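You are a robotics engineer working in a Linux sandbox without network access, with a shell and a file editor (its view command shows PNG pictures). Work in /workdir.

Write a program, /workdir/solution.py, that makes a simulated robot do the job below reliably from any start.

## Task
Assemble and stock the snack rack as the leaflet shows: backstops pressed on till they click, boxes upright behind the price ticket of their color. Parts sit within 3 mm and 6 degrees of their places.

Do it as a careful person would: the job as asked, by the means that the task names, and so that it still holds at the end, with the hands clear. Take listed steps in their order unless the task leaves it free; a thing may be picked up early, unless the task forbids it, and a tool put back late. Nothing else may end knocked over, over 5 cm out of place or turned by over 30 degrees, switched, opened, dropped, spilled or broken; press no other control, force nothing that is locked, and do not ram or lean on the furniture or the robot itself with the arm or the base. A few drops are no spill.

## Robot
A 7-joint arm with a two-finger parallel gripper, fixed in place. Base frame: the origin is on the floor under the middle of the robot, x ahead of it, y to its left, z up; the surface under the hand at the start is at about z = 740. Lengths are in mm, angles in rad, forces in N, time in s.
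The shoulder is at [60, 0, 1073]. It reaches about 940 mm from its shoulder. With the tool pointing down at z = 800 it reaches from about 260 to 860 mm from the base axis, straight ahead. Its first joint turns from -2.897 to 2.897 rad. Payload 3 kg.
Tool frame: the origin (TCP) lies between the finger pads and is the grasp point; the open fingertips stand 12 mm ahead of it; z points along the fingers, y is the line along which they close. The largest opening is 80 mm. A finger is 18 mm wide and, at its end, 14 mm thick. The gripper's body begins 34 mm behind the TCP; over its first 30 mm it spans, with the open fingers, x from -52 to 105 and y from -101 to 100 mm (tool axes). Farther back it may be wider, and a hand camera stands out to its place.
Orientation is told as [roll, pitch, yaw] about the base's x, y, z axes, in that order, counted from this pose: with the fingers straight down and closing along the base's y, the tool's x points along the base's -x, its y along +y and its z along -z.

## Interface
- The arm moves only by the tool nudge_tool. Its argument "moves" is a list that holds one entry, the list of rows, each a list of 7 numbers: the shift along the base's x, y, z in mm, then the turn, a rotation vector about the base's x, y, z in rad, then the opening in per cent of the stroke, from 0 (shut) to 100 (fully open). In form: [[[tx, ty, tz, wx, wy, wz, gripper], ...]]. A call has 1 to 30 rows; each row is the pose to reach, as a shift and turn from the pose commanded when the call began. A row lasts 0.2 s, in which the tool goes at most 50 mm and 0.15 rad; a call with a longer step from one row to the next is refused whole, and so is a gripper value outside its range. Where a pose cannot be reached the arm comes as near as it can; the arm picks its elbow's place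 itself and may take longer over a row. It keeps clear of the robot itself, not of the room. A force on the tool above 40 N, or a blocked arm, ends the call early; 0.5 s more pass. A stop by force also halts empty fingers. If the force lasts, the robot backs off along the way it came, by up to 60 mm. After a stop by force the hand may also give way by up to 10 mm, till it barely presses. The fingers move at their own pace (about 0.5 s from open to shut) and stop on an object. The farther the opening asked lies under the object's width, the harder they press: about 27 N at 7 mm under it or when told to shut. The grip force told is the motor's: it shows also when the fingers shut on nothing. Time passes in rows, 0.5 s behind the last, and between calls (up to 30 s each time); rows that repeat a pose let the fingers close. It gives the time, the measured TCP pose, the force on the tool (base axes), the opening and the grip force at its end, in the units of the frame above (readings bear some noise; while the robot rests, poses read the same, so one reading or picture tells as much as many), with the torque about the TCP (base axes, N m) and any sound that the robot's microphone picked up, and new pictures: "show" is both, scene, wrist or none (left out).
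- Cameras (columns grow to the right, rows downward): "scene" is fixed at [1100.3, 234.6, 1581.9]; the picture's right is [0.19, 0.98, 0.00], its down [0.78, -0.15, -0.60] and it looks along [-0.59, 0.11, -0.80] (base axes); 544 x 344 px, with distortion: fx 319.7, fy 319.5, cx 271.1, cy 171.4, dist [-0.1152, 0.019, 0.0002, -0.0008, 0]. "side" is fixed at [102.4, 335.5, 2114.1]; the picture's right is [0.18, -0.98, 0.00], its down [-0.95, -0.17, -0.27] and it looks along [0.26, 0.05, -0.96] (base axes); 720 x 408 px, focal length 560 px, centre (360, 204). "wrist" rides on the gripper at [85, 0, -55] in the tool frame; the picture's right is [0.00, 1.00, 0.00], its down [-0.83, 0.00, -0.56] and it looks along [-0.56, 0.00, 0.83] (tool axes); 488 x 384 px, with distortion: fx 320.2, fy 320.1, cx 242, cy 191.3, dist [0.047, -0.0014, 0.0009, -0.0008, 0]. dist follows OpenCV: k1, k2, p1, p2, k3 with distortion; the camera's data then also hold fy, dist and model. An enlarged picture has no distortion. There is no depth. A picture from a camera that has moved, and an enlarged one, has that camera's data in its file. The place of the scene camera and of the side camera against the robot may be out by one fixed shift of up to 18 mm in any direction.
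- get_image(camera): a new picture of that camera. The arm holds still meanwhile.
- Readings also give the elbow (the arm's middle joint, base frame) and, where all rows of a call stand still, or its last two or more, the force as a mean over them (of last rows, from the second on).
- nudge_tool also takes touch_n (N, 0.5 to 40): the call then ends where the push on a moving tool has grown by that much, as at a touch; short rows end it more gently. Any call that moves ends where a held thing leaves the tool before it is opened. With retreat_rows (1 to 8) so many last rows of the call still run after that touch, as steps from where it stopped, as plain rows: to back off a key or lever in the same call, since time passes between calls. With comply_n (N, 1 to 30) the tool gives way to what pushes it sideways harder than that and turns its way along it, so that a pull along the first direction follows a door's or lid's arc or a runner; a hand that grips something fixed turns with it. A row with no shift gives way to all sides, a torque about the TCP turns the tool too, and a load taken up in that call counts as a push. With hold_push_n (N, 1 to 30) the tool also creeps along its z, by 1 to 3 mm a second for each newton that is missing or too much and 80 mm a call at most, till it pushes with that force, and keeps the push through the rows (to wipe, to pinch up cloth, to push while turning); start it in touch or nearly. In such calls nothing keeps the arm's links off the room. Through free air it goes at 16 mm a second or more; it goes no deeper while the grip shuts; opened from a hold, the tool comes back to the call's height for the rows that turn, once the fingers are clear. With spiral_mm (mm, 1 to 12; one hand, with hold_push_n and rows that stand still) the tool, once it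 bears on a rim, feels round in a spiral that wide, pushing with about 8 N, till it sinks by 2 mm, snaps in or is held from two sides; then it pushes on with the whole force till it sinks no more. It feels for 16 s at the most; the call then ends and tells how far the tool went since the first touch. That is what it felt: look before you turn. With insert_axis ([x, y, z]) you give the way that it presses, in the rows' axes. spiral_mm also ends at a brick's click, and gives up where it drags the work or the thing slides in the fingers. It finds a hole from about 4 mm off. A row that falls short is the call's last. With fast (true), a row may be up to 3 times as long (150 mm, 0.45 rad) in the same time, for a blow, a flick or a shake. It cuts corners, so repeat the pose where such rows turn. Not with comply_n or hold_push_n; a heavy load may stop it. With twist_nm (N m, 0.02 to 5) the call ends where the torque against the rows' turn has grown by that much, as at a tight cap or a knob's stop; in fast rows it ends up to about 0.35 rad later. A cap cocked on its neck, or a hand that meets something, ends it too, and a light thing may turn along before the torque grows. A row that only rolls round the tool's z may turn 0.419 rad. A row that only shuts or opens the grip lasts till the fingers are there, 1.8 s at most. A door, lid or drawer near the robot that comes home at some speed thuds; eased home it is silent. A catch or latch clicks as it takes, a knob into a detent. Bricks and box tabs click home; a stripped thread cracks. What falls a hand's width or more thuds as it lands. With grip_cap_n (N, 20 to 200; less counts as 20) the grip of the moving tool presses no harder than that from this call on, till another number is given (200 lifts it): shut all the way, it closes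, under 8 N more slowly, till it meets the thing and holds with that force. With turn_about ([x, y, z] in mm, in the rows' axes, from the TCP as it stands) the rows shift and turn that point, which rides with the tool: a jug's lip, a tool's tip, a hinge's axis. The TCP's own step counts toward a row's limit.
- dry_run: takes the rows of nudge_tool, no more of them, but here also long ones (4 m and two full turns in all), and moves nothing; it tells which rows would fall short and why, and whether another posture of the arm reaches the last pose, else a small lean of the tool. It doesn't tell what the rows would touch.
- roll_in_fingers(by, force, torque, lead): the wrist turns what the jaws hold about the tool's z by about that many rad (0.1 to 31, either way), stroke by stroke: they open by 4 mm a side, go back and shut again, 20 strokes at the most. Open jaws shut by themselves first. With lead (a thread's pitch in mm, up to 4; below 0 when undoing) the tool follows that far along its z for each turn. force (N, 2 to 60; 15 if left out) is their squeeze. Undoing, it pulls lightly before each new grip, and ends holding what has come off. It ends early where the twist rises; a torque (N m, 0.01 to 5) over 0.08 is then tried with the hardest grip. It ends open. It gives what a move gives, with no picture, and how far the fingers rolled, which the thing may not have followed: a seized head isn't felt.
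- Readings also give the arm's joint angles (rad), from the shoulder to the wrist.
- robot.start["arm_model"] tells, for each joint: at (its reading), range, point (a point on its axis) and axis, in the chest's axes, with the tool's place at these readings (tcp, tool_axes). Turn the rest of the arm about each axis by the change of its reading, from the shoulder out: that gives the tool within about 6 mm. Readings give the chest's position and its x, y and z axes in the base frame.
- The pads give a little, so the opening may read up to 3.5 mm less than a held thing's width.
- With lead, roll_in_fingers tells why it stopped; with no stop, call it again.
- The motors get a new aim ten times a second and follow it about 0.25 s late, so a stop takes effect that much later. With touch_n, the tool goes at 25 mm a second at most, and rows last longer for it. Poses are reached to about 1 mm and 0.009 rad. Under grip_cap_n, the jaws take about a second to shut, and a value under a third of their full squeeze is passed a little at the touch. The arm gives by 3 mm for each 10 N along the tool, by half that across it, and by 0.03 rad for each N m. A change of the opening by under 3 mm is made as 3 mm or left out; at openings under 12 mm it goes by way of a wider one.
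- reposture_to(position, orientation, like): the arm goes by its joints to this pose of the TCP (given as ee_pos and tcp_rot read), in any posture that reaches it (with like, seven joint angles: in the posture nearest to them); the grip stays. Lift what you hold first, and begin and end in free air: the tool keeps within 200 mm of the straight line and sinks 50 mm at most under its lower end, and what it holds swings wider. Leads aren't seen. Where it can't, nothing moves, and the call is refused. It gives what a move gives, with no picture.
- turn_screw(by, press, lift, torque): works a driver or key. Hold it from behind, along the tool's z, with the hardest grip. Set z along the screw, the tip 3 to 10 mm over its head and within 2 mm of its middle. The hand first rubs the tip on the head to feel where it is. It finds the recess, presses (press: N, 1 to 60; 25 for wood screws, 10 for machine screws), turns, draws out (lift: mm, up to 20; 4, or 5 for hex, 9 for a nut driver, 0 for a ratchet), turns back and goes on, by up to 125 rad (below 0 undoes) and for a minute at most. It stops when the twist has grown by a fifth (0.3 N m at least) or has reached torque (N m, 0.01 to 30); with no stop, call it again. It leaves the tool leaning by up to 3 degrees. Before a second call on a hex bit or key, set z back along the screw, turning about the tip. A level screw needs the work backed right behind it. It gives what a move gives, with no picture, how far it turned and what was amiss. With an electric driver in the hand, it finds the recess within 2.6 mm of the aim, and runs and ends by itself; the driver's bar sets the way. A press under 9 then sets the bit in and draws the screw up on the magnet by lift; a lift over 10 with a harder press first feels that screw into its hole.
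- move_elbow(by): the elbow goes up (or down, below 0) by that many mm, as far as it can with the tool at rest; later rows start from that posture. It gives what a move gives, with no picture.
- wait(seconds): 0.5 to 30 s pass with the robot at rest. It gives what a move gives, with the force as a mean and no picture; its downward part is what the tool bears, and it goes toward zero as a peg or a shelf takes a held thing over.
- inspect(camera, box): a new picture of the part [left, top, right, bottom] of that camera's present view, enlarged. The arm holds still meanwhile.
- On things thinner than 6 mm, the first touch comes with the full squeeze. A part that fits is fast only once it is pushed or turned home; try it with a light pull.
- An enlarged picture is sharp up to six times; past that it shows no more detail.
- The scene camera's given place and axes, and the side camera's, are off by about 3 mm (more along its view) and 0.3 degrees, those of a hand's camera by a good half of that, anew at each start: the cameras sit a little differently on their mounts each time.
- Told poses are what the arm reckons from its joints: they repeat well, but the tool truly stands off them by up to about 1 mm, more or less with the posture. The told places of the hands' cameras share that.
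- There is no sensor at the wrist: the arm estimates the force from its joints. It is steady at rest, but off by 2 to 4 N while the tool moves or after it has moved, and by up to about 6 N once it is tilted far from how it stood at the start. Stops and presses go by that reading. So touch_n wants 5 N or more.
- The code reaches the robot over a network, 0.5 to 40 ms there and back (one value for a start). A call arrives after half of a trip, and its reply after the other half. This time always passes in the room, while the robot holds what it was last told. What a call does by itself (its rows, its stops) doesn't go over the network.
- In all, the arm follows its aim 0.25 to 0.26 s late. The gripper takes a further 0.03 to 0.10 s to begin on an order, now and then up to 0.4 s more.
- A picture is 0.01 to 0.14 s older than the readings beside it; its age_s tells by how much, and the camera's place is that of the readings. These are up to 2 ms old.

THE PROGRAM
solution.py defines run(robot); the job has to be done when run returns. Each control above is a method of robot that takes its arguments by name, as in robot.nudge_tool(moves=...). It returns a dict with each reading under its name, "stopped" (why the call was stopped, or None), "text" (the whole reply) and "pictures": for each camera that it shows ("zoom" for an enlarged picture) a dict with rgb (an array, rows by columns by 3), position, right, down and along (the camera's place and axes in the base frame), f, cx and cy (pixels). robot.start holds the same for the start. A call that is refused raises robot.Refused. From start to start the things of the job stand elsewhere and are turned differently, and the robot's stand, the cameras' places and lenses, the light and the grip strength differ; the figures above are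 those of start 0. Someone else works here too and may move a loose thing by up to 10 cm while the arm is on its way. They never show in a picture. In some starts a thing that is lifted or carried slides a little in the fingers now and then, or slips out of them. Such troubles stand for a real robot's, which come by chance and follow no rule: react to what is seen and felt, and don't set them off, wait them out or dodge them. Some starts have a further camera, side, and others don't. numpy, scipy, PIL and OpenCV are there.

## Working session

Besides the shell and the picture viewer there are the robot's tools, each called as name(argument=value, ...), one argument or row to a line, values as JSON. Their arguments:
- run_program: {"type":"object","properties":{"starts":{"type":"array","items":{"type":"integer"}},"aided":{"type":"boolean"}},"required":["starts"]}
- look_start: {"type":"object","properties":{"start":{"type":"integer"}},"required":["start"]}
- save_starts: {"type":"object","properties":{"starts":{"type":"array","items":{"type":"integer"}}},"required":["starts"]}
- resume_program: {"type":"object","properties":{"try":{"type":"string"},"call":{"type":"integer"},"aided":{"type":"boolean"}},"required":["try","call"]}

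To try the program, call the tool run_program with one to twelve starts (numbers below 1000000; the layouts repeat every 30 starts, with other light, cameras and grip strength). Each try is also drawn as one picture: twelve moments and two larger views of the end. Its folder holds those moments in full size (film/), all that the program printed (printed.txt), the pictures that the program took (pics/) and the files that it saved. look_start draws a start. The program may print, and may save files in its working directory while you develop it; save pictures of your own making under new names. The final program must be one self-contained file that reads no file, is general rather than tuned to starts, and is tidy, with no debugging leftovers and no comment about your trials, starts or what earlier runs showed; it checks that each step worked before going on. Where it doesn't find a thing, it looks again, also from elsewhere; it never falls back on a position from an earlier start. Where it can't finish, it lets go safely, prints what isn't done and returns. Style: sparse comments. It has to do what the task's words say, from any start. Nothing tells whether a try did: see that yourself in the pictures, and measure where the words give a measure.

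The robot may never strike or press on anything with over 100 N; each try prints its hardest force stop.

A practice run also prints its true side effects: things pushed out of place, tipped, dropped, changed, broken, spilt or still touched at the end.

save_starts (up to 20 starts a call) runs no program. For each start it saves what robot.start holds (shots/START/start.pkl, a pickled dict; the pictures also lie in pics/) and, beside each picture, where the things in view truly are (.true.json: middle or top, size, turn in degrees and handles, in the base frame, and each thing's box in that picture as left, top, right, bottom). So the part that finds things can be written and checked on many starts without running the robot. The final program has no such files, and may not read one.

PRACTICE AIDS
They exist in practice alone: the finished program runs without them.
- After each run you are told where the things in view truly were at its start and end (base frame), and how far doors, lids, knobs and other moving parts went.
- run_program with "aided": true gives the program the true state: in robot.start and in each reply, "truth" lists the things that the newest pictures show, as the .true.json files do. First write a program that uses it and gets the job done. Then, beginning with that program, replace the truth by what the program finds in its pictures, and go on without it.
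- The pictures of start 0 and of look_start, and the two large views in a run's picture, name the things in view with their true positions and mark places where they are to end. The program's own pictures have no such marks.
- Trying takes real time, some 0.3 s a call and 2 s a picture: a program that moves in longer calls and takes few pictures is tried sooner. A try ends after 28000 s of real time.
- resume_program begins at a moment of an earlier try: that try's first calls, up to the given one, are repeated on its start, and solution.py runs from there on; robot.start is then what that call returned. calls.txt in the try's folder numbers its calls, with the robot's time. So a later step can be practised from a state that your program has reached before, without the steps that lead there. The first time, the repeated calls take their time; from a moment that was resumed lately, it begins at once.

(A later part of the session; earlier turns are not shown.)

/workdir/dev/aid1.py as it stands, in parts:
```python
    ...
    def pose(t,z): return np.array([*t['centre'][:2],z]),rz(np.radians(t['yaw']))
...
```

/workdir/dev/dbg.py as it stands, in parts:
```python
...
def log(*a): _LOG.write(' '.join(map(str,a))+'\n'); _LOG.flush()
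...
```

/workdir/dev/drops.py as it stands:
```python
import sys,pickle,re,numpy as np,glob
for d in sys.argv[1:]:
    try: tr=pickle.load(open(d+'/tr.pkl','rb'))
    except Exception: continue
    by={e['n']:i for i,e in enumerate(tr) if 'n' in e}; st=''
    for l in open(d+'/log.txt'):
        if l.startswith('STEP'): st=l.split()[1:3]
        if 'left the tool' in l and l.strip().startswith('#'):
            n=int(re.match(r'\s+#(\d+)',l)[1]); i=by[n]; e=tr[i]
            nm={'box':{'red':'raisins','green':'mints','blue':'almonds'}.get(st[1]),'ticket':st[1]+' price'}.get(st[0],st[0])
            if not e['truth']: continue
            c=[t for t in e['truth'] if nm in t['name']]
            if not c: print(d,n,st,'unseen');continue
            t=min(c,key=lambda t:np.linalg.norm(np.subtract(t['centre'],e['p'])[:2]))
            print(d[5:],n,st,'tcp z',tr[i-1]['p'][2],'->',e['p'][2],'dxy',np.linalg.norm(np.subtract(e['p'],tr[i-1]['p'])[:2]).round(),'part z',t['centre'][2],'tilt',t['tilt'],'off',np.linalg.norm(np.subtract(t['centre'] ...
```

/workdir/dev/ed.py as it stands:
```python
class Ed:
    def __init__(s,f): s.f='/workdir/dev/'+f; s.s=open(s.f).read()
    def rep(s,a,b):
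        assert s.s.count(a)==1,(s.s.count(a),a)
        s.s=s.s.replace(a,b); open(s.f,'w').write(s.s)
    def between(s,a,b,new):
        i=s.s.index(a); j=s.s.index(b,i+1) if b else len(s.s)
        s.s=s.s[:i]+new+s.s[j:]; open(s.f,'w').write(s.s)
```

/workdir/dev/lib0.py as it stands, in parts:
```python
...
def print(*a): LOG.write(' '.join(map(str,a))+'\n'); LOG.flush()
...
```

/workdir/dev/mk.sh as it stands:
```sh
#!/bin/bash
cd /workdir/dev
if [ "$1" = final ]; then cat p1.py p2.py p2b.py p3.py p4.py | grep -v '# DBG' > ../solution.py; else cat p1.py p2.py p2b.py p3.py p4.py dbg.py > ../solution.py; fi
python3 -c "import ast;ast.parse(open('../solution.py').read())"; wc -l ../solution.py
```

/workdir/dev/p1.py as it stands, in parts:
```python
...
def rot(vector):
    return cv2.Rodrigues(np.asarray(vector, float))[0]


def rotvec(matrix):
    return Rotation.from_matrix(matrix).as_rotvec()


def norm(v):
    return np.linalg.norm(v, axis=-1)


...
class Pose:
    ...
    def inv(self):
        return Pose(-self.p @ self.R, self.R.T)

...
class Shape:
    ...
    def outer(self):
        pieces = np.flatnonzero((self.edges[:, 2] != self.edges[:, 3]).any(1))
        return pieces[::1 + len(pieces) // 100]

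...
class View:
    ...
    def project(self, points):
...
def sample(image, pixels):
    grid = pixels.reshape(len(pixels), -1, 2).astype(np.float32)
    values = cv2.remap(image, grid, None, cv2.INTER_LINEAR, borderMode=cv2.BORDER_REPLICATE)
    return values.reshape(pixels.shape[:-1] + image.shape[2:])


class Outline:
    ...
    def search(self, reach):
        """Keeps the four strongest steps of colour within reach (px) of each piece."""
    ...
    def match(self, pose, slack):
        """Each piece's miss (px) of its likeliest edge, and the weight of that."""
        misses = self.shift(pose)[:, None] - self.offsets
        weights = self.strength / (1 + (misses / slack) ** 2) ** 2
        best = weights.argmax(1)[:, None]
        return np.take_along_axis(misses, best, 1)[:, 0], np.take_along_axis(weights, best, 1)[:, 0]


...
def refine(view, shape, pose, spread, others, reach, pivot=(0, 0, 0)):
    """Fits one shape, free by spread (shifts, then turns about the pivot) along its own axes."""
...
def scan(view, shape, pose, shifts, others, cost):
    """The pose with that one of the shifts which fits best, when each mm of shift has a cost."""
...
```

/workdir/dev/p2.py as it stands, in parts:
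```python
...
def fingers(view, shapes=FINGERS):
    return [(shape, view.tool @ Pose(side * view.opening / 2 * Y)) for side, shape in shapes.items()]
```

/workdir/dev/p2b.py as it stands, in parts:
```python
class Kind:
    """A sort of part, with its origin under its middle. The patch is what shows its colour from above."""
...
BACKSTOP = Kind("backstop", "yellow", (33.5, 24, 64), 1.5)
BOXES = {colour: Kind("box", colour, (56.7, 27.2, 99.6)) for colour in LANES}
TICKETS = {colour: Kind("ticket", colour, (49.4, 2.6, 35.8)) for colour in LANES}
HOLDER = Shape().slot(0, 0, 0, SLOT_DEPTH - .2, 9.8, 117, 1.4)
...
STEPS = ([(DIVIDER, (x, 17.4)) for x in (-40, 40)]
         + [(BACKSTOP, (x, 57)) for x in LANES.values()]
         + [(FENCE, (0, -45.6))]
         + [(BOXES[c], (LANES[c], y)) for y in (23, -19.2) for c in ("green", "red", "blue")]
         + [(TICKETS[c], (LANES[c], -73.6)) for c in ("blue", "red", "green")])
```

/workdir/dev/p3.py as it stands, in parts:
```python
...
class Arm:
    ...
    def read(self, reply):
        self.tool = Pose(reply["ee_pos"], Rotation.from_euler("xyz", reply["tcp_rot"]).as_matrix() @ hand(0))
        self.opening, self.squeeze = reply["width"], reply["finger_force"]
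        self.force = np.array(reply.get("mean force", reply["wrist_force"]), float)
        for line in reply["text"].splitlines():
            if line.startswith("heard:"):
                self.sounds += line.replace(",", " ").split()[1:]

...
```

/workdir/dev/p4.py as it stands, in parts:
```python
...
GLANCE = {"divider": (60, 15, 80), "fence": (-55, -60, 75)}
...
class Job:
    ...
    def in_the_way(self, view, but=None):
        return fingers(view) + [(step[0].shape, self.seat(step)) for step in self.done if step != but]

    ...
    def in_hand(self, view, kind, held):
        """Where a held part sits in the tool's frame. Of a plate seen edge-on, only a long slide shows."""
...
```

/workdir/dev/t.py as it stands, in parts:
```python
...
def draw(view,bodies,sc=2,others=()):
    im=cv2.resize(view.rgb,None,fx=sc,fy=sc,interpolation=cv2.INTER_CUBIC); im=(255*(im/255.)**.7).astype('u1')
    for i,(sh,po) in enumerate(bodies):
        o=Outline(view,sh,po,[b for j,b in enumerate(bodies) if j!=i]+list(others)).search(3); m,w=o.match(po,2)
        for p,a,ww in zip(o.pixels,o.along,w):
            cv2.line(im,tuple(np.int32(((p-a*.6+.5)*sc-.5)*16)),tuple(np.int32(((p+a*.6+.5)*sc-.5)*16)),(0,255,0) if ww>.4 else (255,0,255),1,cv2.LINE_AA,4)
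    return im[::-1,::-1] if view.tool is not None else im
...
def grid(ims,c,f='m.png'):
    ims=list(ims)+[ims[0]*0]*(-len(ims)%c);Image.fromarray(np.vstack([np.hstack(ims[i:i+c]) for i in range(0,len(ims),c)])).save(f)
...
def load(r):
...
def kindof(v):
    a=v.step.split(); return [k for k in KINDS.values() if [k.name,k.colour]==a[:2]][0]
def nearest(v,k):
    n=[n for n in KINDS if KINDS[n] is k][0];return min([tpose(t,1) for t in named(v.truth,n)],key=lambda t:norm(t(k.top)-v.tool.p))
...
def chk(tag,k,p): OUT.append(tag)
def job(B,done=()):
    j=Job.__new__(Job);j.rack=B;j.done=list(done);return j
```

```bash
cd /workdir && cat > dev/bx.py <<'E'
import sys,re,numpy as np
num=lambda s:np.array(re.search(r'\[([^\]]*)\]',s)[1].split(),float)
rows={}
for d in sys.argv[1:]:
    st=None;cur={}
    for l in open(d+'/log.txt'):
        s=l.strip()
        if s.startswith('STEP'): st=s[5:];cur={'track':[],'held':[],'sight':[]}
        elif st and st.startswith('box') and 'err' in s and s.split()[0] in cur: cur[s.split()[0]].append(num(s))
        elif st and st.startswith('box') and s.startswith('miss') and cur:
            if len(cur['track'])>=3: rows.setdefault(st,[]).append(np.r_[cur['track'][0][:2],cur['track'][-2][:2],cur['track'][-1][:2],cur['held'][-1],cur['sight'][-1],num(s)[:2]])
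            cur={}
np.set_printoptions(suppress=True,precision=1,linewidth=200)
print('trackhi trackhover trackconf held sight miss')
for k,v in rows.items(): print(k,len(v));print('  m',np.mean(v,0));print('  s',np.std(v,0))
E
python3 dev/bx.py runs/015_*; grep -h "^   rack\|^calib" runs/015_*/log.txt | cut -c1-130
```

```text
trackhi trackhover trackconf held sight miss
box green (0, 23) 11
  m [-0.   0.5 -0.1  0.6 -0.1  0.8 -0.1  0.4 -1.  -0.1  0.3 -1.3 -0.  -0.2]
  s [0.5 0.8 0.4 0.7 0.5 0.7 0.7 0.5 0.6 0.5 0.4 0.6 0.3 0.6]
box red (-80, 23) 11
  m [ 0.   0.7  0.1  0.7 -0.   0.9 -0.   0.3 -1.1 -0.1  0.2 -1.2 -0.2 -0.5]
  s [0.4 0.8 0.4 0.8 0.4 0.7 0.5 0.6 0.4 0.6 0.7 0.4 0.3 0.6]
box blue (80, 23) 12
  m [-0.1  0.6 -0.2  0.5 -0.2  0.8 -0.1 -0.2 -0.7  0.  -0.2 -0.6  0.3 -1. ]
  s [0.4 0.9 0.4 0.8 0.4 0.7 0.6 0.6 0.6 0.3 0.5 0.6 0.6 1. ]
box green (0, -19.2) 11
  m [-0.1  0.5 -0.   0.6 -0.   0.5 -0.1  0.4 -1.   0.1  0.7 -1.1 -0.2  0.1]
  s [0.4 0.7 0.5 0.6 0.4 0.7 0.5 0.5 0.7 0.5 0.8 0.5 0.5 0.5]
box red (-80, -19.2) 13
  m [-0.   0.4  0.   0.5  0.1  0.5  0.   0.7 -0.9  0.1  0.3 -1.   0.  -0.8]
  s [0.4 0.6 0.5 0.6 0.4 0.6 0.5 0.5 0.5 0.4 0.6 0.6 0.5 1. ]
box blue (80, -19.2) 15
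  m [-0.1  0.9 -0.   1.  -0.2  1.  -0.1  0.7 -0.5  0.   0.5 -0.1  0.4 -2.1]
  s [0.3 0.6 0.5 0.6 0.4 0.6 0.6 0.9 0.6 0.6 0.5 0.7 0.3 1.3]
calib [-0.49  1.73 -0.36] [-0.64 -1.67  0.98] [0.15 2.19 0.61] [0.81 0.84 0.77 0.83 0.8 ]
   rack base err [ 0.3  0.1 -0.3] yaw -0.0 tilt 0.0/0
calib [0.26 0.41 0.95] [-1.74  2.5   0.32] [-0.29  0.   -0.78] [0.83 0.83 0.8  0.86 0.77]
   rack base err [-0.  -1.1 -1.3] yaw 0.2 tilt 0.0/0
calib [-2.28  0.13  2.04] [ 1.37  0.61 -0.11] [ 2.   -1.07 -1.  ] [0.85 0.79 0.74 0.83 0.75]
   rack base err [ 0.4  0.7 -0.1] yaw -0.1 tilt 0.0/0
calib [-2.11  0.5   1.85] [ 0.82 -3.47  1.32] [2.58 2.42 0.18] [0.84 0.82 0.77 0.85 0.77]
   rack base err [-0.1  0.6  0. ] yaw -0.4 tilt 0.0/0
calib [-1.37  1.72  0.49] [-3.19  0.77 -1.65] [-1.72  2.91 -0.05] [0.84 0.78 0.76 0.79 0.73]
   rack base err [-0.5 -0.1 -0.2] yaw -0.4 tilt 0.0/0
calib [-0.25  0.63  1.24] [1.54 4.63 3.65] [-1.15 -2.5  -1.66] [0.83 0.83 0.79 0.84 0.73]
   rack base err [-0.7  0.3 -1.8] yaw -0.2 tilt 0.0/0
calib [ 1.14 -0.19  0.68] [-1.09 -0.34  0.61] [-0.78 -0.71 -0.05] [0.83 0.83 0.76 0.84 0.78]
   rack base err [ 1.1 -0.2 -0.5] yaw -0.2 tilt 0.0/0
calib [0.   1.64 0.2 ] [2.9  0.29 1.56] [-0.21 -1.02  0.64] [0.84 0.78 0.76 0.79 0.75]
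   rack base err [ 0.6  0.3 -0. ] yaw -0.4 tilt 0.0/0
calib [ 0.16 -0.23  1.26] [ 4.5  -1.94  3.2 ] [ 1.76 -0.79 -0.53] [0.84 0.79 0.73 0.82 0.74]
   rack base err [ 1.1 -0.5 -1. ] yaw -0.3 tilt 0.0/0
calib [0.35 1.18 2.22] [2.25 3.19 3.79] [-1.18 -1.55 -1.22] [0.84 0.85 0.78 0.85 0.77]
   rack base err [-0.2  1.  -0.2] yaw 0.2 tilt 0.0/0
calib [-0.53  0.3   0.24] [-3.06  1.3  -1.35] [-0.8   1.52 -0.09] [0.8  0.82 0.78 0.81 0.79]
   rack base err [-0.1  0.9 -0.2] yaw 0.0 tilt 0.0/0
calib [ 1.45  2.05 -0.81] [-1.59  1.67  0.37] [-3.62 -0.33 -0.09] [0.82 0.86 0.82 0.89 0.83]
   rack base err [ 0.3  0.2 -0.1] yaw 0.4 tilt 0.0/0
```

```bash
cd /workdir && cat > dev/bx2.py <<'E'
import sys,re,pickle,numpy as np
d,pat=sys.argv[1:3];lim=int(sys.argv[3]) if len(sys.argv)>3 else 1
tr={e['n']:e for e in pickle.load(open('runs/'+d+'/tr.pkl','rb'))};on=False;c=0
for l in open('runs/'+d+'/log.txt'):
    s=l.strip()
    if s.startswith('STEP'):
        on=pat in s;c+=on
        if c>lim:break
        nm={'red':'raisins','green':'mints','blue':'almonds'}.get(s.split()[2])
    if not on: continue
    m=re.match(r'#(\d+) t',s)
    if m:
        e=tr[int(m[1])];b=[t for t in e['truth'] if 'base' in t['name']][0];a=np.radians(b['yaw']);R=np.array([[np.cos(a),-np.sin(a)],[np.sin(a),np.cos(a)]])
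        t=min([t for t in e['truth'] if nm in t['name']],key=lambda t:np.linalg.norm(np.subtract(t['centre'],e['p'])))
        f=lambda p:(np.subtract(p,b['centre'])[:2]@R).round(1)
        print(m[1],'tcp',f(e['p']),e['p'][2],e['rot'][1],'box',f(t['centre']),t['centre'][2],t['tilt'],s[s.index(' F '):][:45])
    elif not s.startswith('#'): print('    ',s)
E
python3 dev/bx2.py 015_start35 'blue (80, -19' 1; python3 dev/bx2.py 015_start17 'blue (80, -19' 1 | tail -14
```

```text
     STEP box blue (80, -19.2)
329 tcp [-396.9  124.1] 885.2 -0.059 box [-396.9  127. ] 794.0 0  F [-0.6, -0.9, 2.5] w 69.3 0.0
     sight 1.01 almonds err [-0.1 -0.2  0.3] yaw -0.2 tilt 0.6/0
331 tcp [-396.9  125.8] 865.9 -0.05 box [-396.9  127. ] 794.0 0  F [-0.6, 0.4, 1.1] w 69.3 0.0
332 tcp [-397.2  125.6] 839.9 -0.05 box [-396.9  127. ] 794.0 0  F [-1.5, 0.8, 1.5] w 69.3 0.1
333 tcp [-397.2  125.7] 839.9 -0.05 box [-396.2  127.7] 794.0 0  F [-1.7, 1.0, 1.4] w 57.1 8.4
334 tcp [-397.5  125.5] 884.2 -0.05 box [-396.9  127. ] 838.0 0  F [-0.6, -1.4, -1.0] w 57.1 8.7
     held 0.89 slid 0.5 almonds err [-0.2 -0.1  0.1] yaw -0.2 tilt 0.9/0
336 tcp [ 80.  -18.6] 969.1 -0.037 box [ 81.2 -18.4] 919.0 1  F [-1.5, -0.1, 1.8] w 57.1 8.3
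     held 0.88 slid 4.0 almonds err [-1.   0.4 -0. ] yaw 0.2 tilt 0.3/1
     track 0.87 base err [-0.2  1.6 -0.3] yaw 0.2 tilt 0.0/0
338 tcp [ 79.8 -18. ] 881.7 -0.046 box [ 80.5 -17.7] 832.0 1  F [-2.4, -0.9, 0.3] w 57.1 8.4
     held 0.74 slid -0.1 almonds err [-0.8  2.  -0.4] yaw 0.4 tilt 1.5/1
     track 0.93 base err [-0.4  1.5 -0.4] yaw 0.3 tilt 0.0/0
340 tcp [ 80.  -18.7] 869.5 -0.019 box [ 80.4 -19.1] 820.0 2  F [-1.3, -1.0, 1.0] w 57.1 8.8
341 tcp [ 79.9 -18.1] 852.3 -0.019 box [ 80.4 -19.1] 803.0 2  F [-1.9, 1.1, 2.6] w 57.1 8.8 ['stopped in r
     short 0.8 almonds err [-0.7  1.8 -1.6] yaw 0.3 tilt 0.0/2
342 tcp [ 79.9 -18.1] 852.3 -0.019 box [ 80.4 -20.5] 802.0 0  F [-1.8, 1.3, 1.9] w 61.2 0.2
343 tcp [ 79.9 -18.6] 895.5 -0.019 box [ 80.4 -20.5] 802.0 0  F [-1.6, -0.8, 0.8] w 61.2 0.0
344 tcp [ 79.5 -18.3] 900.9 -0.019 box [ 80.4 -20.5] 802.0 0  F [-0.5, 1.9, 0.1] w 61.2 0.0
     track 0.85 base err [-0.4  1.5 -0.4] yaw 0.3 tilt 0.0/0
     sight 0.92 almonds err [-0.2 -0.1  0.4] yaw 0.0 tilt 0.9/0
     miss [ 0.1  -4.01  0.96] -0.005
     TROUBLE it is not seen in its place
346 tcp [ 79.5 -18.3] 900.9 -0.019 box [ 80.4 -20.5] 802.0 0  F [-0.5, 1.9, 0.1] w 61.2 0.0
347 tcp [ 79.7 -18.5] 945.1 -0.019 box [ 80.4 -20.5] 802.0 0  F [-2.0, -0.3, 0.5] w 61.2 0.1
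     AGAIN do it is not seen in its place
     sight 0.72 raisins err [ 0.4 -1.4 -0.4] yaw 0.0 tilt 0.4/0
     miss [-0.46 -1.35  1.  ] -0.003
270 tcp [  1.7 -31.9] 926.2 0.201 box [ 80.7 -20.5] 802.0 0  F [1.3, 0.8, 3.3] w 61.2 0.1
     track 0.73 base err [ 0.1 -1.1 -1.2] yaw 0.2 tilt 0.0/0
     sight 0.85 mints err [ 0.1 -2.6 -1.1] yaw -0.6 tilt 0.7/0
     miss [ 0.13 -0.55  0.27] -0.013
     sight 0.73 mints err [ 0.1 -0.6 -1.2] yaw 0.7 tilt 0.4/0
     miss [0.2  0.34 0.19] 0.01
272 tcp [ 80.6 -31.5] 926.3 0.199 box [ 80.7 -20.5] 802.0 0  F [2.6, -0.2, 1.3] w 61.2 0.0
     track 0.80 base err [-0.3 -1.1 -1.3] yaw 0.2 tilt 0.0/0
     sight 1.02 almonds err [-0.  -2.3 -0.1] yaw 0.5 tilt 0.2/0
     miss [ 0.38 -0.63  1.37] 0.005
     sight 1.04 almonds err [-0.  -0.1 -0.7] yaw 0.1 tilt 1.0/0
     miss [ 0.72 -1.46  0.8 ] -0.002
```

```bash
cd /workdir && cat > dev/bx3.py <<'E'
import sys,re,numpy as np
rows={}
for d in sys.argv[1:]:
    for l in open(d+'/log.txt'):
        s=l.strip()
        if s.startswith('STEP'): st=s.split()[1]+(' front' if '-19' in s else '')+(' blue' if 'box blue' in s else '');i=0
        elif s.startswith('held') and 'tilt' in s and '/' in s:
            a,b=s.split()[-1].split('/');rows.setdefault((st,min(i,3)),[]).append((float(a),float(b)));i+=1
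for k,v in sorted(rows.items()):
    v=np.array(v);print(k,len(v),'est mean %.1f max %.1f'%(v[:,0].mean(),v[:,0].max()),'true',np.bincount(v[:,1].astype(int)))
E
python3 dev/bx3.py runs/015_*
```

```text
('backstop', 0) 38 est mean 0.3 max 1.3 true [36  2]
('backstop', 1) 38 est mean 0.3 max 0.9 true [30  8]
('backstop', 2) 36 est mean 0.3 max 1.7 true [29  5  2]
('backstop', 3) 4 est mean 0.3 max 0.5 true [0 2 2]
('box', 0) 22 est mean 0.2 max 0.4 true [22]
('box', 1) 22 est mean 0.2 max 0.5 true [20  2]
('box', 2) 22 est mean 0.2 max 0.5 true [22]
('box blue', 0) 12 est mean 0.9 max 1.0 true [12]
('box blue', 1) 12 est mean 0.2 max 0.4 true [ 1 11]
('box blue', 2) 12 est mean 0.3 max 0.5 true [ 1 11]
('box front', 0) 24 est mean 0.2 max 0.7 true [23  1]
('box front', 1) 24 est mean 0.3 max 0.6 true [22  2]
('box front', 2) 24 est mean 0.5 max 1.6 true [21  3]
('box front blue', 0) 16 est mean 0.9 max 1.1 true [16]
('box front blue', 1) 15 est mean 0.3 max 0.5 true [ 1 14]
('box front blue', 2) 15 est mean 0.7 max 1.8 true [ 3 12]
('divider', 0) 24 est mean 0.1 max 0.3 true [24]
('divider', 1) 24 est mean 0.2 max 0.3 true [24]
('divider', 2) 24 est mean 0.1 max 0.2 true [24]
('fence', 0) 12 est mean 0.2 max 0.7 true [12]
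('fence', 1) 11 est mean 0.2 max 0.4 true [11]
('fence', 2) 11 est mean 0.3 max 1.3 true [11]
('ticket', 0) 31 est mean 0.6 max 1.3 true [27  4]
('ticket', 1) 31 est mean 0.7 max 1.4 true [13 17  1]
('ticket', 2) 30 est mean 0.5 max 1.2 true [ 3 24  3]
('ticket', 3) 3 est mean 0.2 max 0.2 true [0 3]
```

```bash
cd /workdir && cat > /tmp/a.py <<'E'
exec(open('dev/t.py').read())
V,B=load('runs/015_start35')
ims=[]
for col in('blue','red'):
  vs=[v for v in V if v.step.startswith('box '+col) and '-19' in v.step and 'held' in v.tag][:3]
  for v in vs:
    k=kindof(v);p=nearest(v,k);print(v.tag[:90])
    ims.append(draw(v,[(k.shape,p)],1,fingers(v)))
grid(ims,3)
E
python3 /tmp/a.py
```

```text
held 0.89 slid 0.5 almonds err [-0.2 -0.1  0.1] yaw -0.2 tilt 0.9/0
held 0.88 slid 4.0 almonds err [-1.   0.4 -0. ] yaw 0.2 tilt 0.3/1 | track 0.87 base err [
held 0.74 slid -0.1 almonds err [-0.8  2.  -0.4] yaw 0.4 tilt 1.5/1 | track 0.93 base err 
held 0.86 slid -0.1 raisins err [-0.5 -0.2 -0.3] yaw -0.1 tilt 0.7/0
held 0.79 slid 0.1 raisins err [-0.3  0.3 -0.9] yaw -0.2 tilt 0.2/0 | track 0.90 base err 
held 0.72 slid -0.5 raisins err [-0.4  1.2 -0.2] yaw 0.6 tilt 1.6/1 | track 0.92 base err 
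```

View /workdir/m.png

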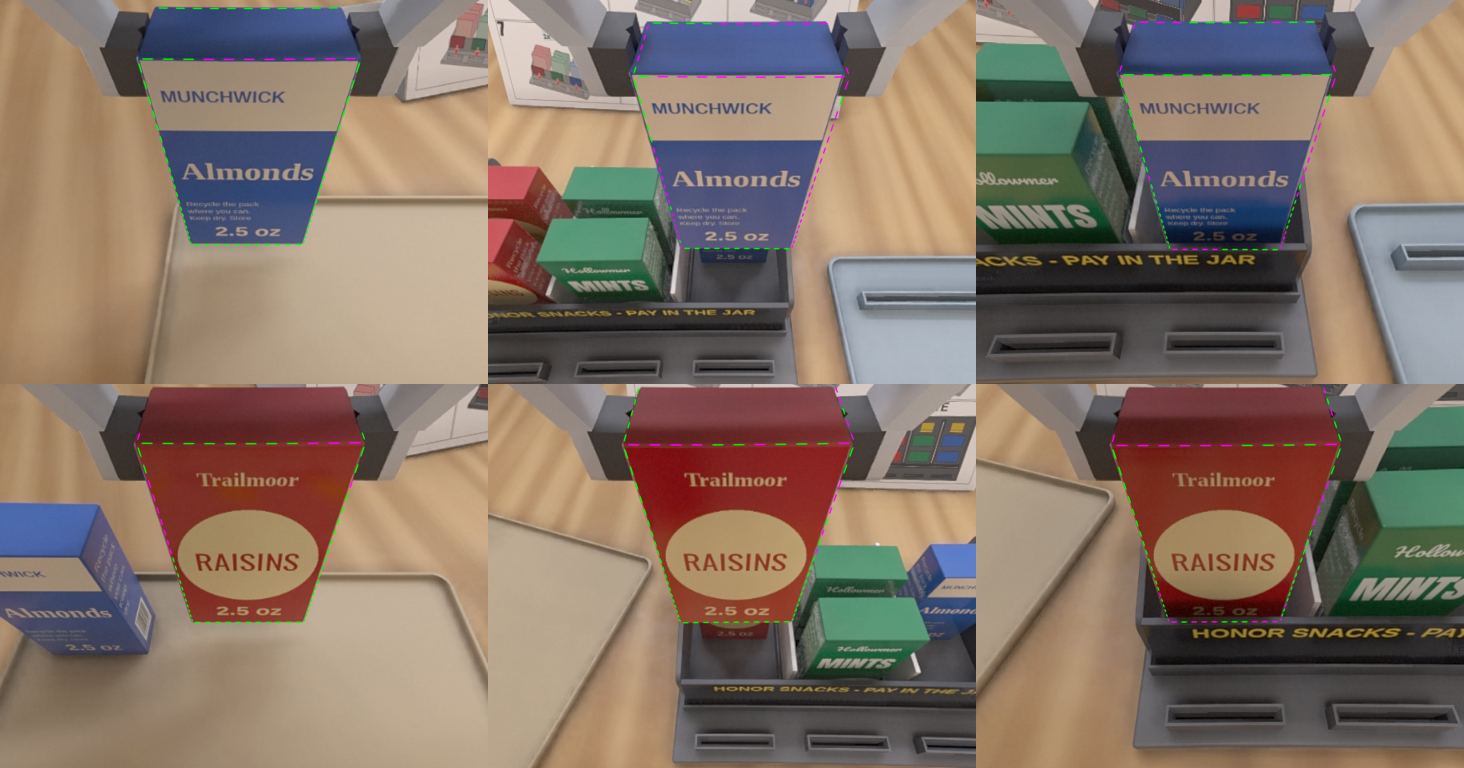

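```bash
cd /workdir && cat > /tmp/a.py <<'E'
exec(open('dev/t.py').read())
ims=[]
for r,n,ix in(('015_start16',274,(0,1,2)),('015_start29',142,(0,1,3)),('013_start4',316,(0,1,5))):
    L=pickle.load(open('runs/'+r+'/log.pkl','rb'));L=[l for l in L if l['n']>n];print(len(L))
    for i in ix: ims.append((255*(L[i]['pic']['rgb'][::-1,::-1]/255.)**.7).astype('u1'))
grid(ims,3)
E
python3 /tmp/a.py
```

```text
41
9
6
```

View /workdir/m.png

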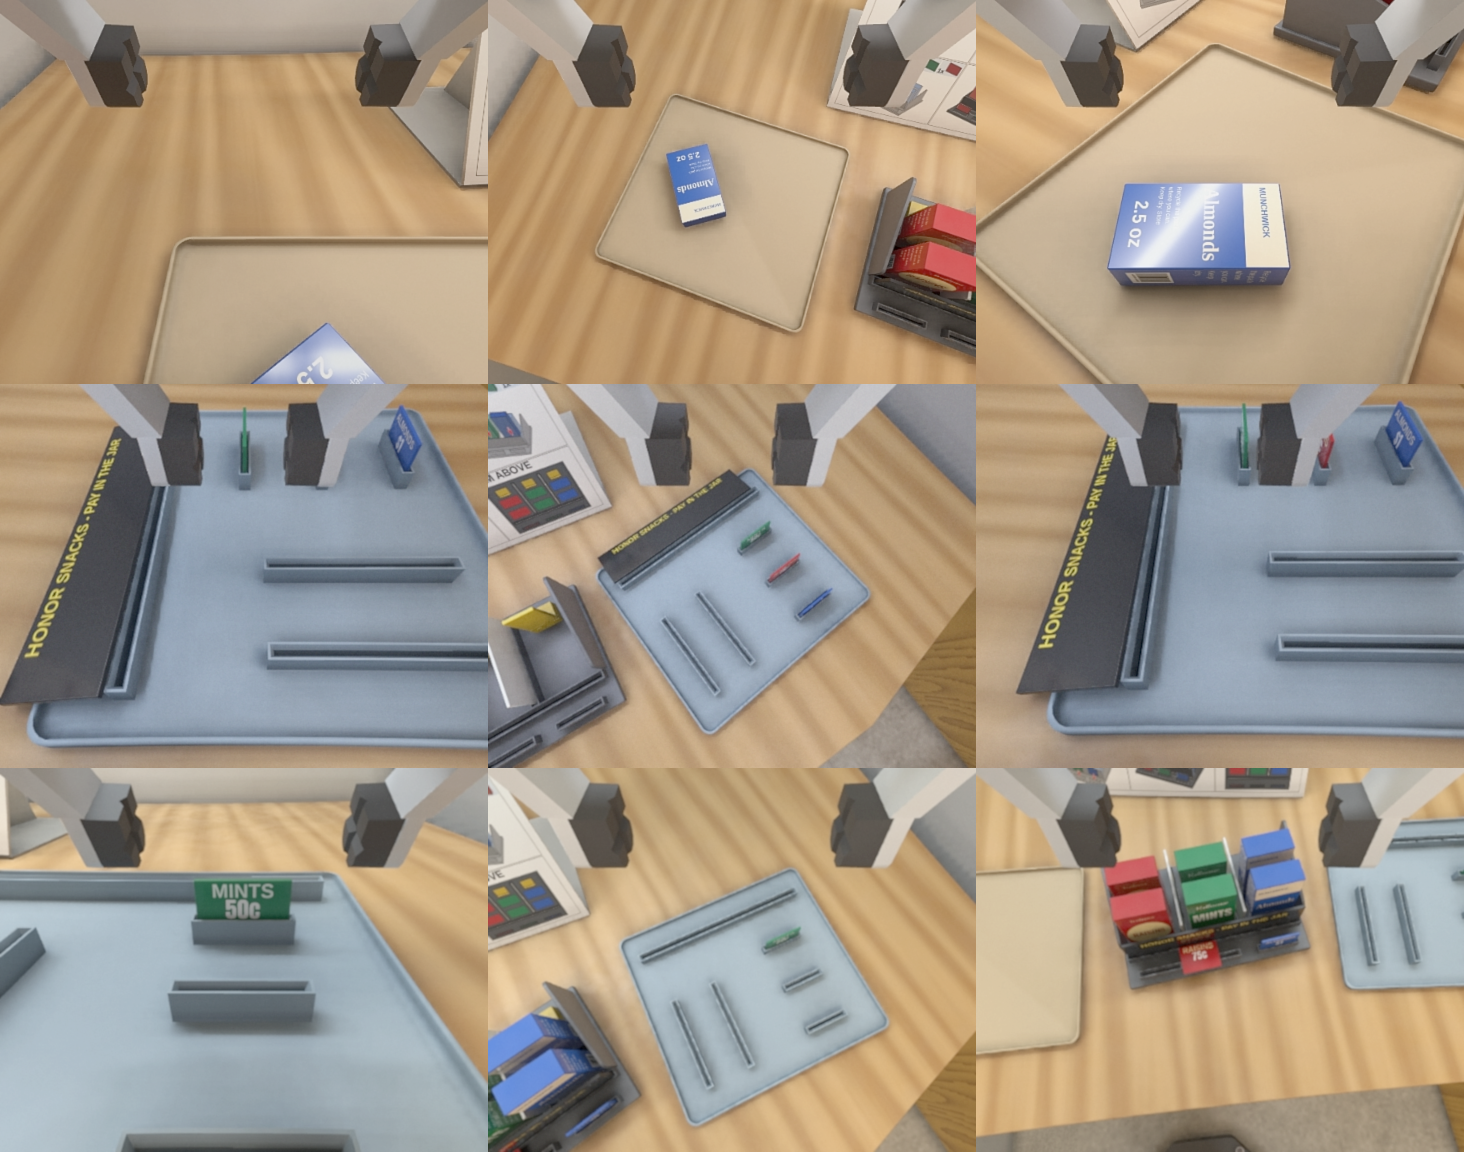

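```bash
cd /workdir && cat > dev/t5.py <<'E'
exec(open('dev/t.py').read())
E={}
for r in sorted(glob.glob('runs/015_*'))[:8]:
    V,B=load(r);j=job(B);held=None
    for v in V:
        if 'held ' not in v.tag[:8]: held=None;continue
        k=kindof(v)
        if k.name not in sys.argv[1:]: continue
        st=[s for s in STEPS if s[0] is k and str(s[1]) in v.step][0];j.done=STEPS[:STEPS.index(st)]
        t=nearest(v,k)
        if held is None:
            held=v.tool.inv()@t;i=0;h0=held
        held=j.in_hand(v,k,held);p=v.tool@held
        E.setdefault((str(k),'-19' in v.step,min(i,2)),[]).append(np.r_[(p(k.top/2)-t(k.top/2))@t.R,np.degrees(rotvec(held.R@h0.R.T)[1]),float(OUT[-1].split()[1])]);i+=1
for k,v in sorted(E.items()): print(k,len(v),np.mean(v,0),np.std(v,0),abs(np.array(v)).max(0)[:4])
E
python3 dev/t5.py box | grep ', 2)' ; python3 - <<'E'
import sys;sys.path.insert(0,'/workdir/dev')
from ed import Ed
e=Ed('p4.py')
e.between("        pivot, others = held.inv().p, fingers(view)","        chk('held",'''        pivot, others = held.inv().p, self.in_the_way(view)
        closing = abs(held.R[1]) > .7
        free, least = (.05, 7) if kind.name in GLANCE else (1, 0)
        slid = scan(view, kind.shape, pose, np.outer(np.arange(least, 24), -Z), others, .3)
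        found = []
        for guess, (swing, doubt) in itertools.product((pose, slid), ((.001, 0), (free * .03, .15))):
            spread = np.append(np.where(closing, .6, free * np.array([.3, .3, 1])),
                               np.where(closing, swing, (.006, .006, .02)))
            guess, agreement = refine(view, kind.shape, guess, spread, others, 8, pivot)
            found.append((agreement - doubt - .008 * norm(guess.p - pose.p), agreement, guess))
        _, agreement, best = max(found, key=lambda f: f[0])
''')
E
python3 dev/t5.py box backstop ticket | grep ', 2)'
```

```text
('blue box', False, 2) 8 [ 0.08 -0.07 -0.45 -0.58  0.83] [0.63 0.56 0.72 0.39 0.03] [1.26 1.   1.74 1.04]
('blue box', True, 2) 9 [ 0.21  0.64 -0.42 -1.1   0.8 ] [0.52 0.73 0.82 0.42 0.04] [1.15 2.14 1.74 1.69]
('green box', False, 2) 8 [ 0.02  0.46 -0.68  0.17  0.86] [0.77 0.51 0.72 0.11 0.03] [1.61 1.5  2.12 0.42]
('green box', True, 2) 8 [-0.01  0.41 -1.06 -0.02  0.82] [0.53 0.35 0.71 0.28 0.03] [1.15 0.84 2.4  0.62]
('red box', False, 2) 8 [-0.05  0.18 -0.77 -0.04  0.86] [0.5  0.57 0.67 0.31 0.06] [0.99 1.06 1.81 0.82]
('red box', True, 2) 8 [ 0.06  0.6  -0.74 -0.22  0.82] [0.63 0.54 0.6  0.23 0.03] [1.5  1.31 1.74 0.68]
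('blue box', False, 2) 8 [ 0.03  0.27 -0.54 -0.    0.8 ] [0.58 0.5  0.66 0.05 0.06] [1.18 1.   1.99 0.08]
('blue box', True, 2) 9 [ 0.23  0.76 -0.57 -0.19  0.78] [0.51 0.71 0.94 0.43 0.05] [1.08 1.95 2.4  1.41]
('blue ticket', False, 2) 10 [-0.23  0.04 -0.82  0.61  0.71] [0.39 0.52 0.56 1.24 0.06] [0.84 0.89 1.71 3.33]
('green box', False, 2) 8 [ 0.02  0.43 -0.61  0.05  0.85] [0.77 0.52 0.7  0.03 0.03] [1.6  1.49 1.95 0.11]
('green box', True, 2) 8 [ 0.02  0.35 -1.05  0.01  0.81] [0.49 0.37 0.7  0.05 0.03] [1.03 0.85 2.48 0.1 ]
('green ticket', False, 2) 7 [ 0.37  0.01 -0.73  0.45  0.72] [0.27 0.35 0.52 1.12 0.08] [0.83 0.64 1.78 3.19]
('red box', False, 2) 8 [-0.04  0.23 -0.77  0.    0.88] [0.52 0.64 0.62 0.02 0.02] [0.99 1.39 1.76 0.04]
('red box', True, 2) 8 [ 0.04  0.54 -0.82 -0.01  0.82] [0.61 0.46 0.56 0.01 0.04] [1.44 1.06 1.84 0.04]
('red ticket', False, 2) 7 [ 0.35 -0.13 -0.77  1.05  0.74] [0.35 0.77 0.58 1.67 0.09] [0.92 1.43 1.59 3.84]
('yellow backstop', False, 2) 24 [ 0.09  0.16 -0.87 -0.01  0.81] [0.46 0.34 0.87 0.02 0.02] [0.95 0.73 2.38 0.04]
```

```bash
cd /workdir && cat > /tmp/a.py <<'E'
exec(open('dev/t.py').read())
S={}
for r in sorted(glob.glob('runs/015_*')):
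    V,B=load(r);seen=set()
    for v in V:
        if 'held ' in v.tag[:8]:
            k=kindof(v)
            if k not in seen and k.name in('ticket','box'): seen.add(k);S.setdefault(str(k),[]).append((v,k,nearest(v,k)))
for n,L in sorted(S.items()):
    k=L[0][1];out=[]
    for dw in(-.4,0,.4,.8):
      for dt in ((0,) if k.plate else (-.5,0,.5)):
       for dh in ((-.5,0,.5) if k.plate else (0,)):
        kk=Kind(k.name,k.colour,k.size+(dw,dt,dh));A=[];E=[]
        for v,_,t in L:
            p,a=refine(v,kk.shape,t,(.6,.5,1,.001,.006,.02),fingers(v),8,k.top);A.append(a);E.append((p.p-t.p)@t.R)
        out.append((np.mean(A).round(3),dw,dt,dh,np.mean(E,0)))
    print(n,*sorted(out,key=lambda o:-o[0])[:3],[o for o in out if o[1]==o[2]==o[3]==0],sep='\n   ')
E
python3 /tmp/a.py | sed 's/np.float64//;s/array//'
```

```text
blue box
   ((0.851), -0.4, -0.5, 0, ([-0.15, -0.08, -0.56]))
   ((0.849), 0, -0.5, 0, ([-0.15,  0.18, -0.74]))
   ((0.821), 0, 0, 0, ([-0.15,  0.45, -1.04]))
   [((0.821), 0, 0, 0, ([-0.15,  0.45, -1.04]))]
blue ticket
   ((0.767), 0, 0, -0.5, ([ 0.  ,  0.07, -0.28]))
   ((0.756), -0.4, 0, -0.5, ([-0.04, -0.09, -0.24]))
   ((0.736), 0.4, 0, -0.5, ([ 0.03,  0.13, -0.3 ]))
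   [((0.722), 0, 0, 0, ([ 0.02,  0.31, -0.68]))]
green box
   ((0.826), 0, -0.5, 0, ([ 0.19, -0.18, -0.55]))
   ((0.825), -0.4, -0.5, 0, ([ 0.13, -0.36, -0.43]))
   ((0.823), 0, 0, 0, ([ 0.18,  0.1 , -0.71]))
   [((0.823), 0, 0, 0, ([ 0.18,  0.1 , -0.71]))]
green ticket
   ((0.731), 0, 0, 0, ([ 0.07,  0.17, -0.53]))
   ((0.722), 0.4, 0, 0, ([ 0.08,  0.33, -0.57]))
   ((0.716), 0, 0, -0.5, ([ 0.07, -0.03, -0.12]))
   [((0.731), 0, 0, 0, ([ 0.07,  0.17, -0.53]))]
red box
   ((0.893), 0, -0.5, 0, ([ 0.08,  0.05, -0.6 ]))
   ((0.878), 0.4, -0.5, 0, ([ 0.06,  0.25, -0.73]))
   ((0.878), 0.4, 0, 0, ([ 0.07,  0.53, -0.9 ]))
   [((0.877), 0, 0, 0, ([ 0.08,  0.31, -0.75]))]
red ticket
   ((0.734), 0, 0, -0.5, ([ 0.01,  0.09, -0.28]))
   ((0.727), -0.4, 0, -0.5, ([ 0.02, -0.09, -0.24]))
   ((0.704), 0.4, 0, -0.5, ([-0.04,  0.17, -0.31]))
   [((0.692), 0, 0, 0, ([ 0.03,  0.2 , -0.71]))]
```

```bash
cd /workdir && python3 - <<'E'
import sys;sys.path.insert(0,'/workdir/dev')
from ed import Ed
e=Ed('p2b.py')
e.rep("(56.7, 27.2, 99.6)","(56.7, 26.8, 99.6)")
e.rep("(49.4, 2.6, 35.8)","(49.4, 2.6, 35.4)")
E
sed -n '/def in_hand/,/return view.tool.inv/p' dev/p4.py; python3 dev/t5.py box ticket | grep ', 2)'
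```

```text
    def in_hand(self, view, kind, held):
        """Where a held part sits in the tool's frame. Of a plate seen edge-on, only a long slide shows."""
        pose = view.tool @ held
        pivot, others = held.inv().p, self.in_the_way(view)
        closing = abs(held.R[1]) > .7
        free, least = (.05, 7) if kind.name in GLANCE else (1, 0)
        slid = scan(view, kind.shape, pose, np.outer(np.arange(least, 24), -Z), others, .3)
        found = []
        for guess, (swing, doubt) in itertools.product((pose, slid), ((.001, 0), (free * .03, .15))):
            spread = np.append(np.where(closing, .6, free * np.array([.3, .3, 1])),
                               np.where(closing, swing, (.006, .006, .02)))
            guess, agreement = refine(view, kind.shape, guess, spread, others, 8, pivot)
            found.append((agreement - doubt - .008 * norm(guess.p - pose.p), agreement, guess))
        _, agreement, best = max(found, key=lambda f: f[0])
        chk('held %.2f slid %.1f' % (agreement, pose.p[2] - best.p[2]), kind, best)  # DBG
        return view.tool.inv() @ best if agreement > .3 else held
('blue box', False, 2) 8 [ 0.04  0.03 -0.32  0.02  0.83] [0.6  0.51 0.55 0.04 0.05] [1.22 0.93 1.4  0.08]
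('blue box', True, 2) 9 [ 0.25  0.49 -0.46 -0.02  0.76] [0.51 0.61 0.95 0.03 0.05] [1.1  1.66 2.42 0.09]
('blue ticket', False, 2) 10 [-0.18 -0.24 -0.48  0.38  0.76] [0.42 0.49 0.54 1.11 0.02] [0.83 1.05 1.47 3.7 ]
('green box', False, 2) 8 [ 0.02  0.17 -0.46  0.03  0.85] [0.77 0.51 0.7  0.02 0.03] [1.6  1.22 1.85 0.08]
('green box', True, 2) 8 [ 0.01  0.12 -0.92 -0.    0.8 ] [0.49 0.37 0.69 0.04 0.03] [1.04 0.64 2.29 0.09]
('green ticket', False, 2) 7 [ 0.11 -0.17 -0.41  0.41  0.75] [0.48 0.35 0.52 1.   0.03] [0.88 0.92 1.47 2.85]
('red box', False, 2) 8 [-0.04 -0.02 -0.64 -0.02  0.88] [0.52 0.65 0.61 0.02 0.02] [0.98 1.16 1.6  0.04]
('red box', True, 2) 8 [ 0.07  0.3  -0.69 -0.03  0.81] [0.67 0.49 0.58 0.02 0.04] [1.65 0.88 1.75 0.06]
('red ticket', False, 2) 7 [ 0.32 -0.1  -0.48  0.    0.72] [0.36 0.73 0.57 0.01 0.04] [0.88 1.5  1.39 0.01]
```

```bash
cd /workdir && python3 - <<'E'
import sys;sys.path.insert(0,'/workdir/dev')
from ed import Ed
e=Ed('p4.py')
e.rep("(free * .03, .15)","(free * .03, .22)")
e.rep("free * np.array([.3, .3, 1])","free * np.array([.4, .4, 1])")
E
ls shots | tr '\n' ' '; ls shots/0 shots/0/pics; cat > /tmp/a.py <<'E'
exec(open('dev/t.py').read())
import json
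ims=[]
for s in (0,3,8,12,18,22):
    st=pickle.load(open(f'shots/{s}/start.pkl','rb'));c='scene';v=View(st['pictures'][c])
    T=json.load(open(glob.glob(f'shots/{s}/pics/*{c}*.true.json')[0]));T=T if isinstance(T,list) else T['things']
    b=[t for t in T if 'base' in t['name']][0];B=Pose([*b['centre'][:2],740],rot(np.radians(b['yaw'])*Z))
    g=np.stack(np.meshgrid(np.arange(-720,720,2.),np.arange(450,-400,-2.),[0]),-1)[:,:,0]
    im=sample(v.rgb,v.project(B(g))).copy()
    for x in range(-700,701,100):
        for y in range(-400,401,100): cv2.circle(im,((x+720)//2,(450-y)//2),2 if x or y else 4,(255,0,255),-1)
    print(s,B.inv()(np.add(st["chest position"], st["arm_model"]["point"][0])));ims.append(im)
grid(ims,2)
E
python3 /tmp/a.py
```

```text
0 1 10 11 12 13 14 15 16 17 18 19 2 20 21 22 23 24 25 26 27 28 29 3 4 5 6 7 8 9 shots/0:
pics
start.pkl

shots/0/pics:
000_scene.json
000_scene.png
000_scene.true.json
000_side.json
000_side.png
000_side.true.json
000_wrist.json
000_wrist.png
000_wrist.true.json
0 [ -48.86 -634.35  333.  ]
3 [  61.7  -527.48  333.  ]
8 [  18.04 -683.24  333.  ]
12 [ -73.07 -689.3   333.  ]
18 [ -56.06 -686.08  333.  ]
22 [-177.3  -559.29  332.9 ]
```

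View /workdir/m.png

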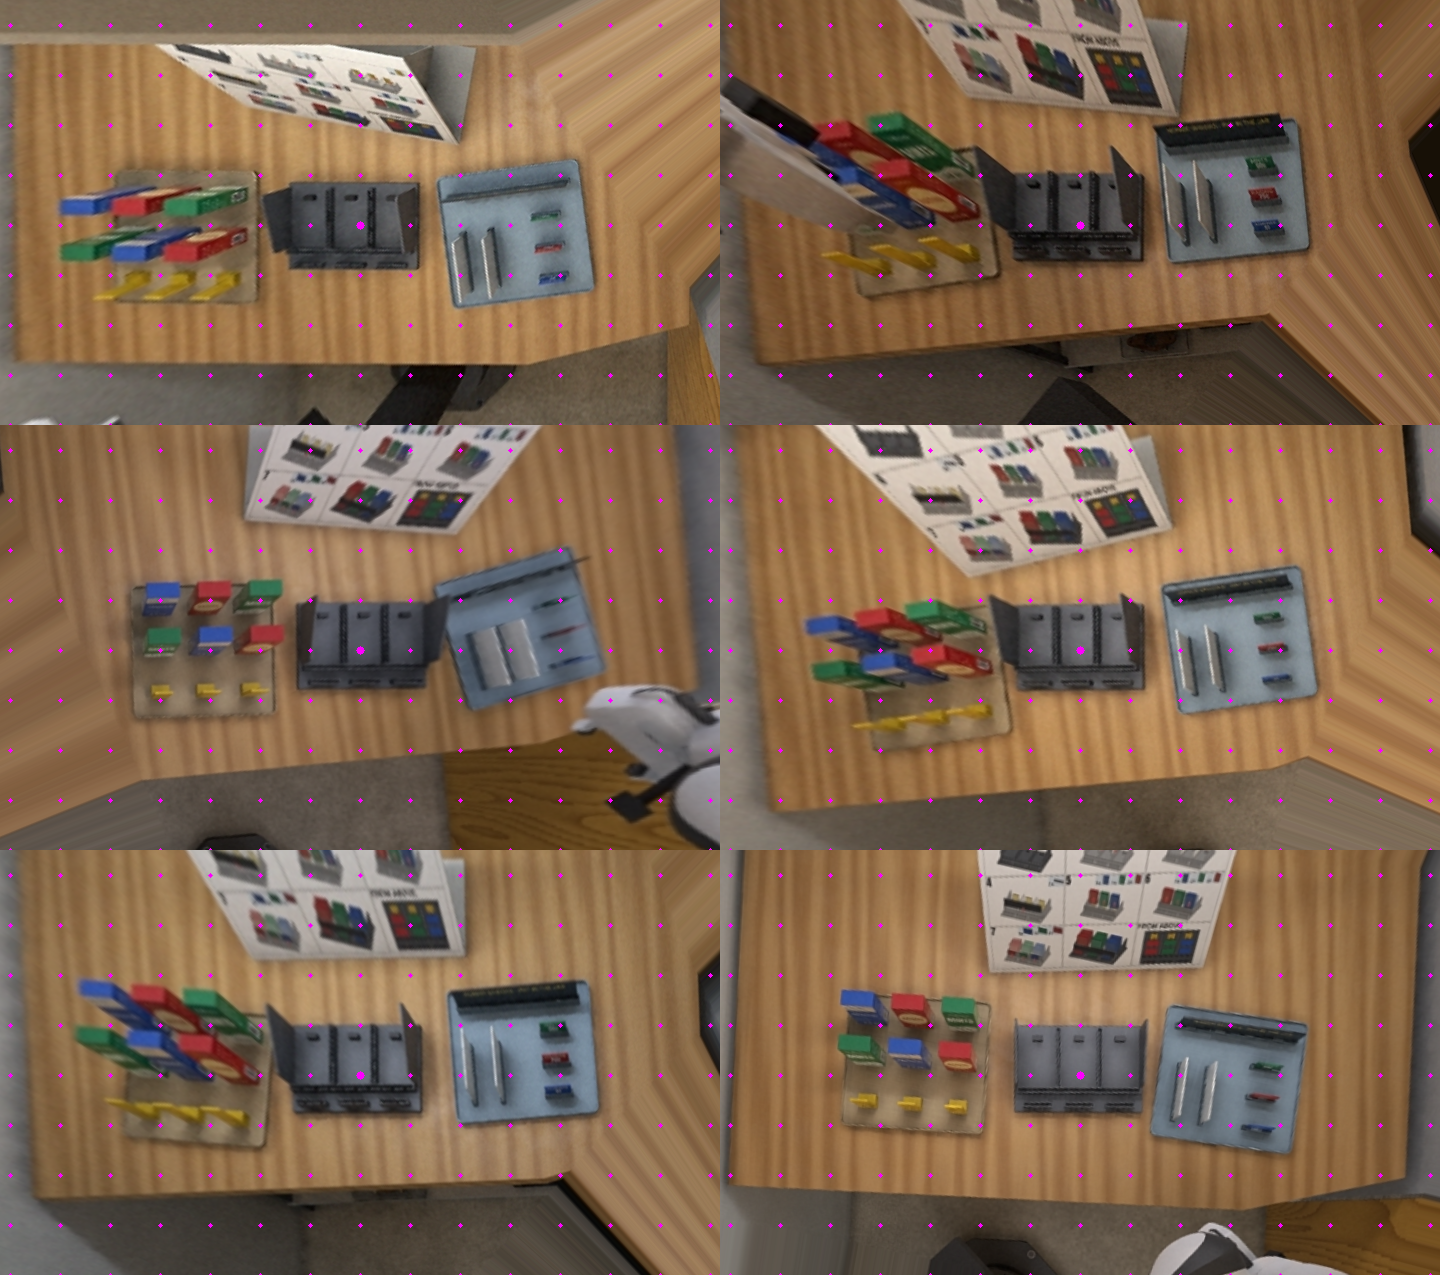

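```bash
cd /workdir; bash dev/mk.sh
```

```text
1097 ../solution.py
```

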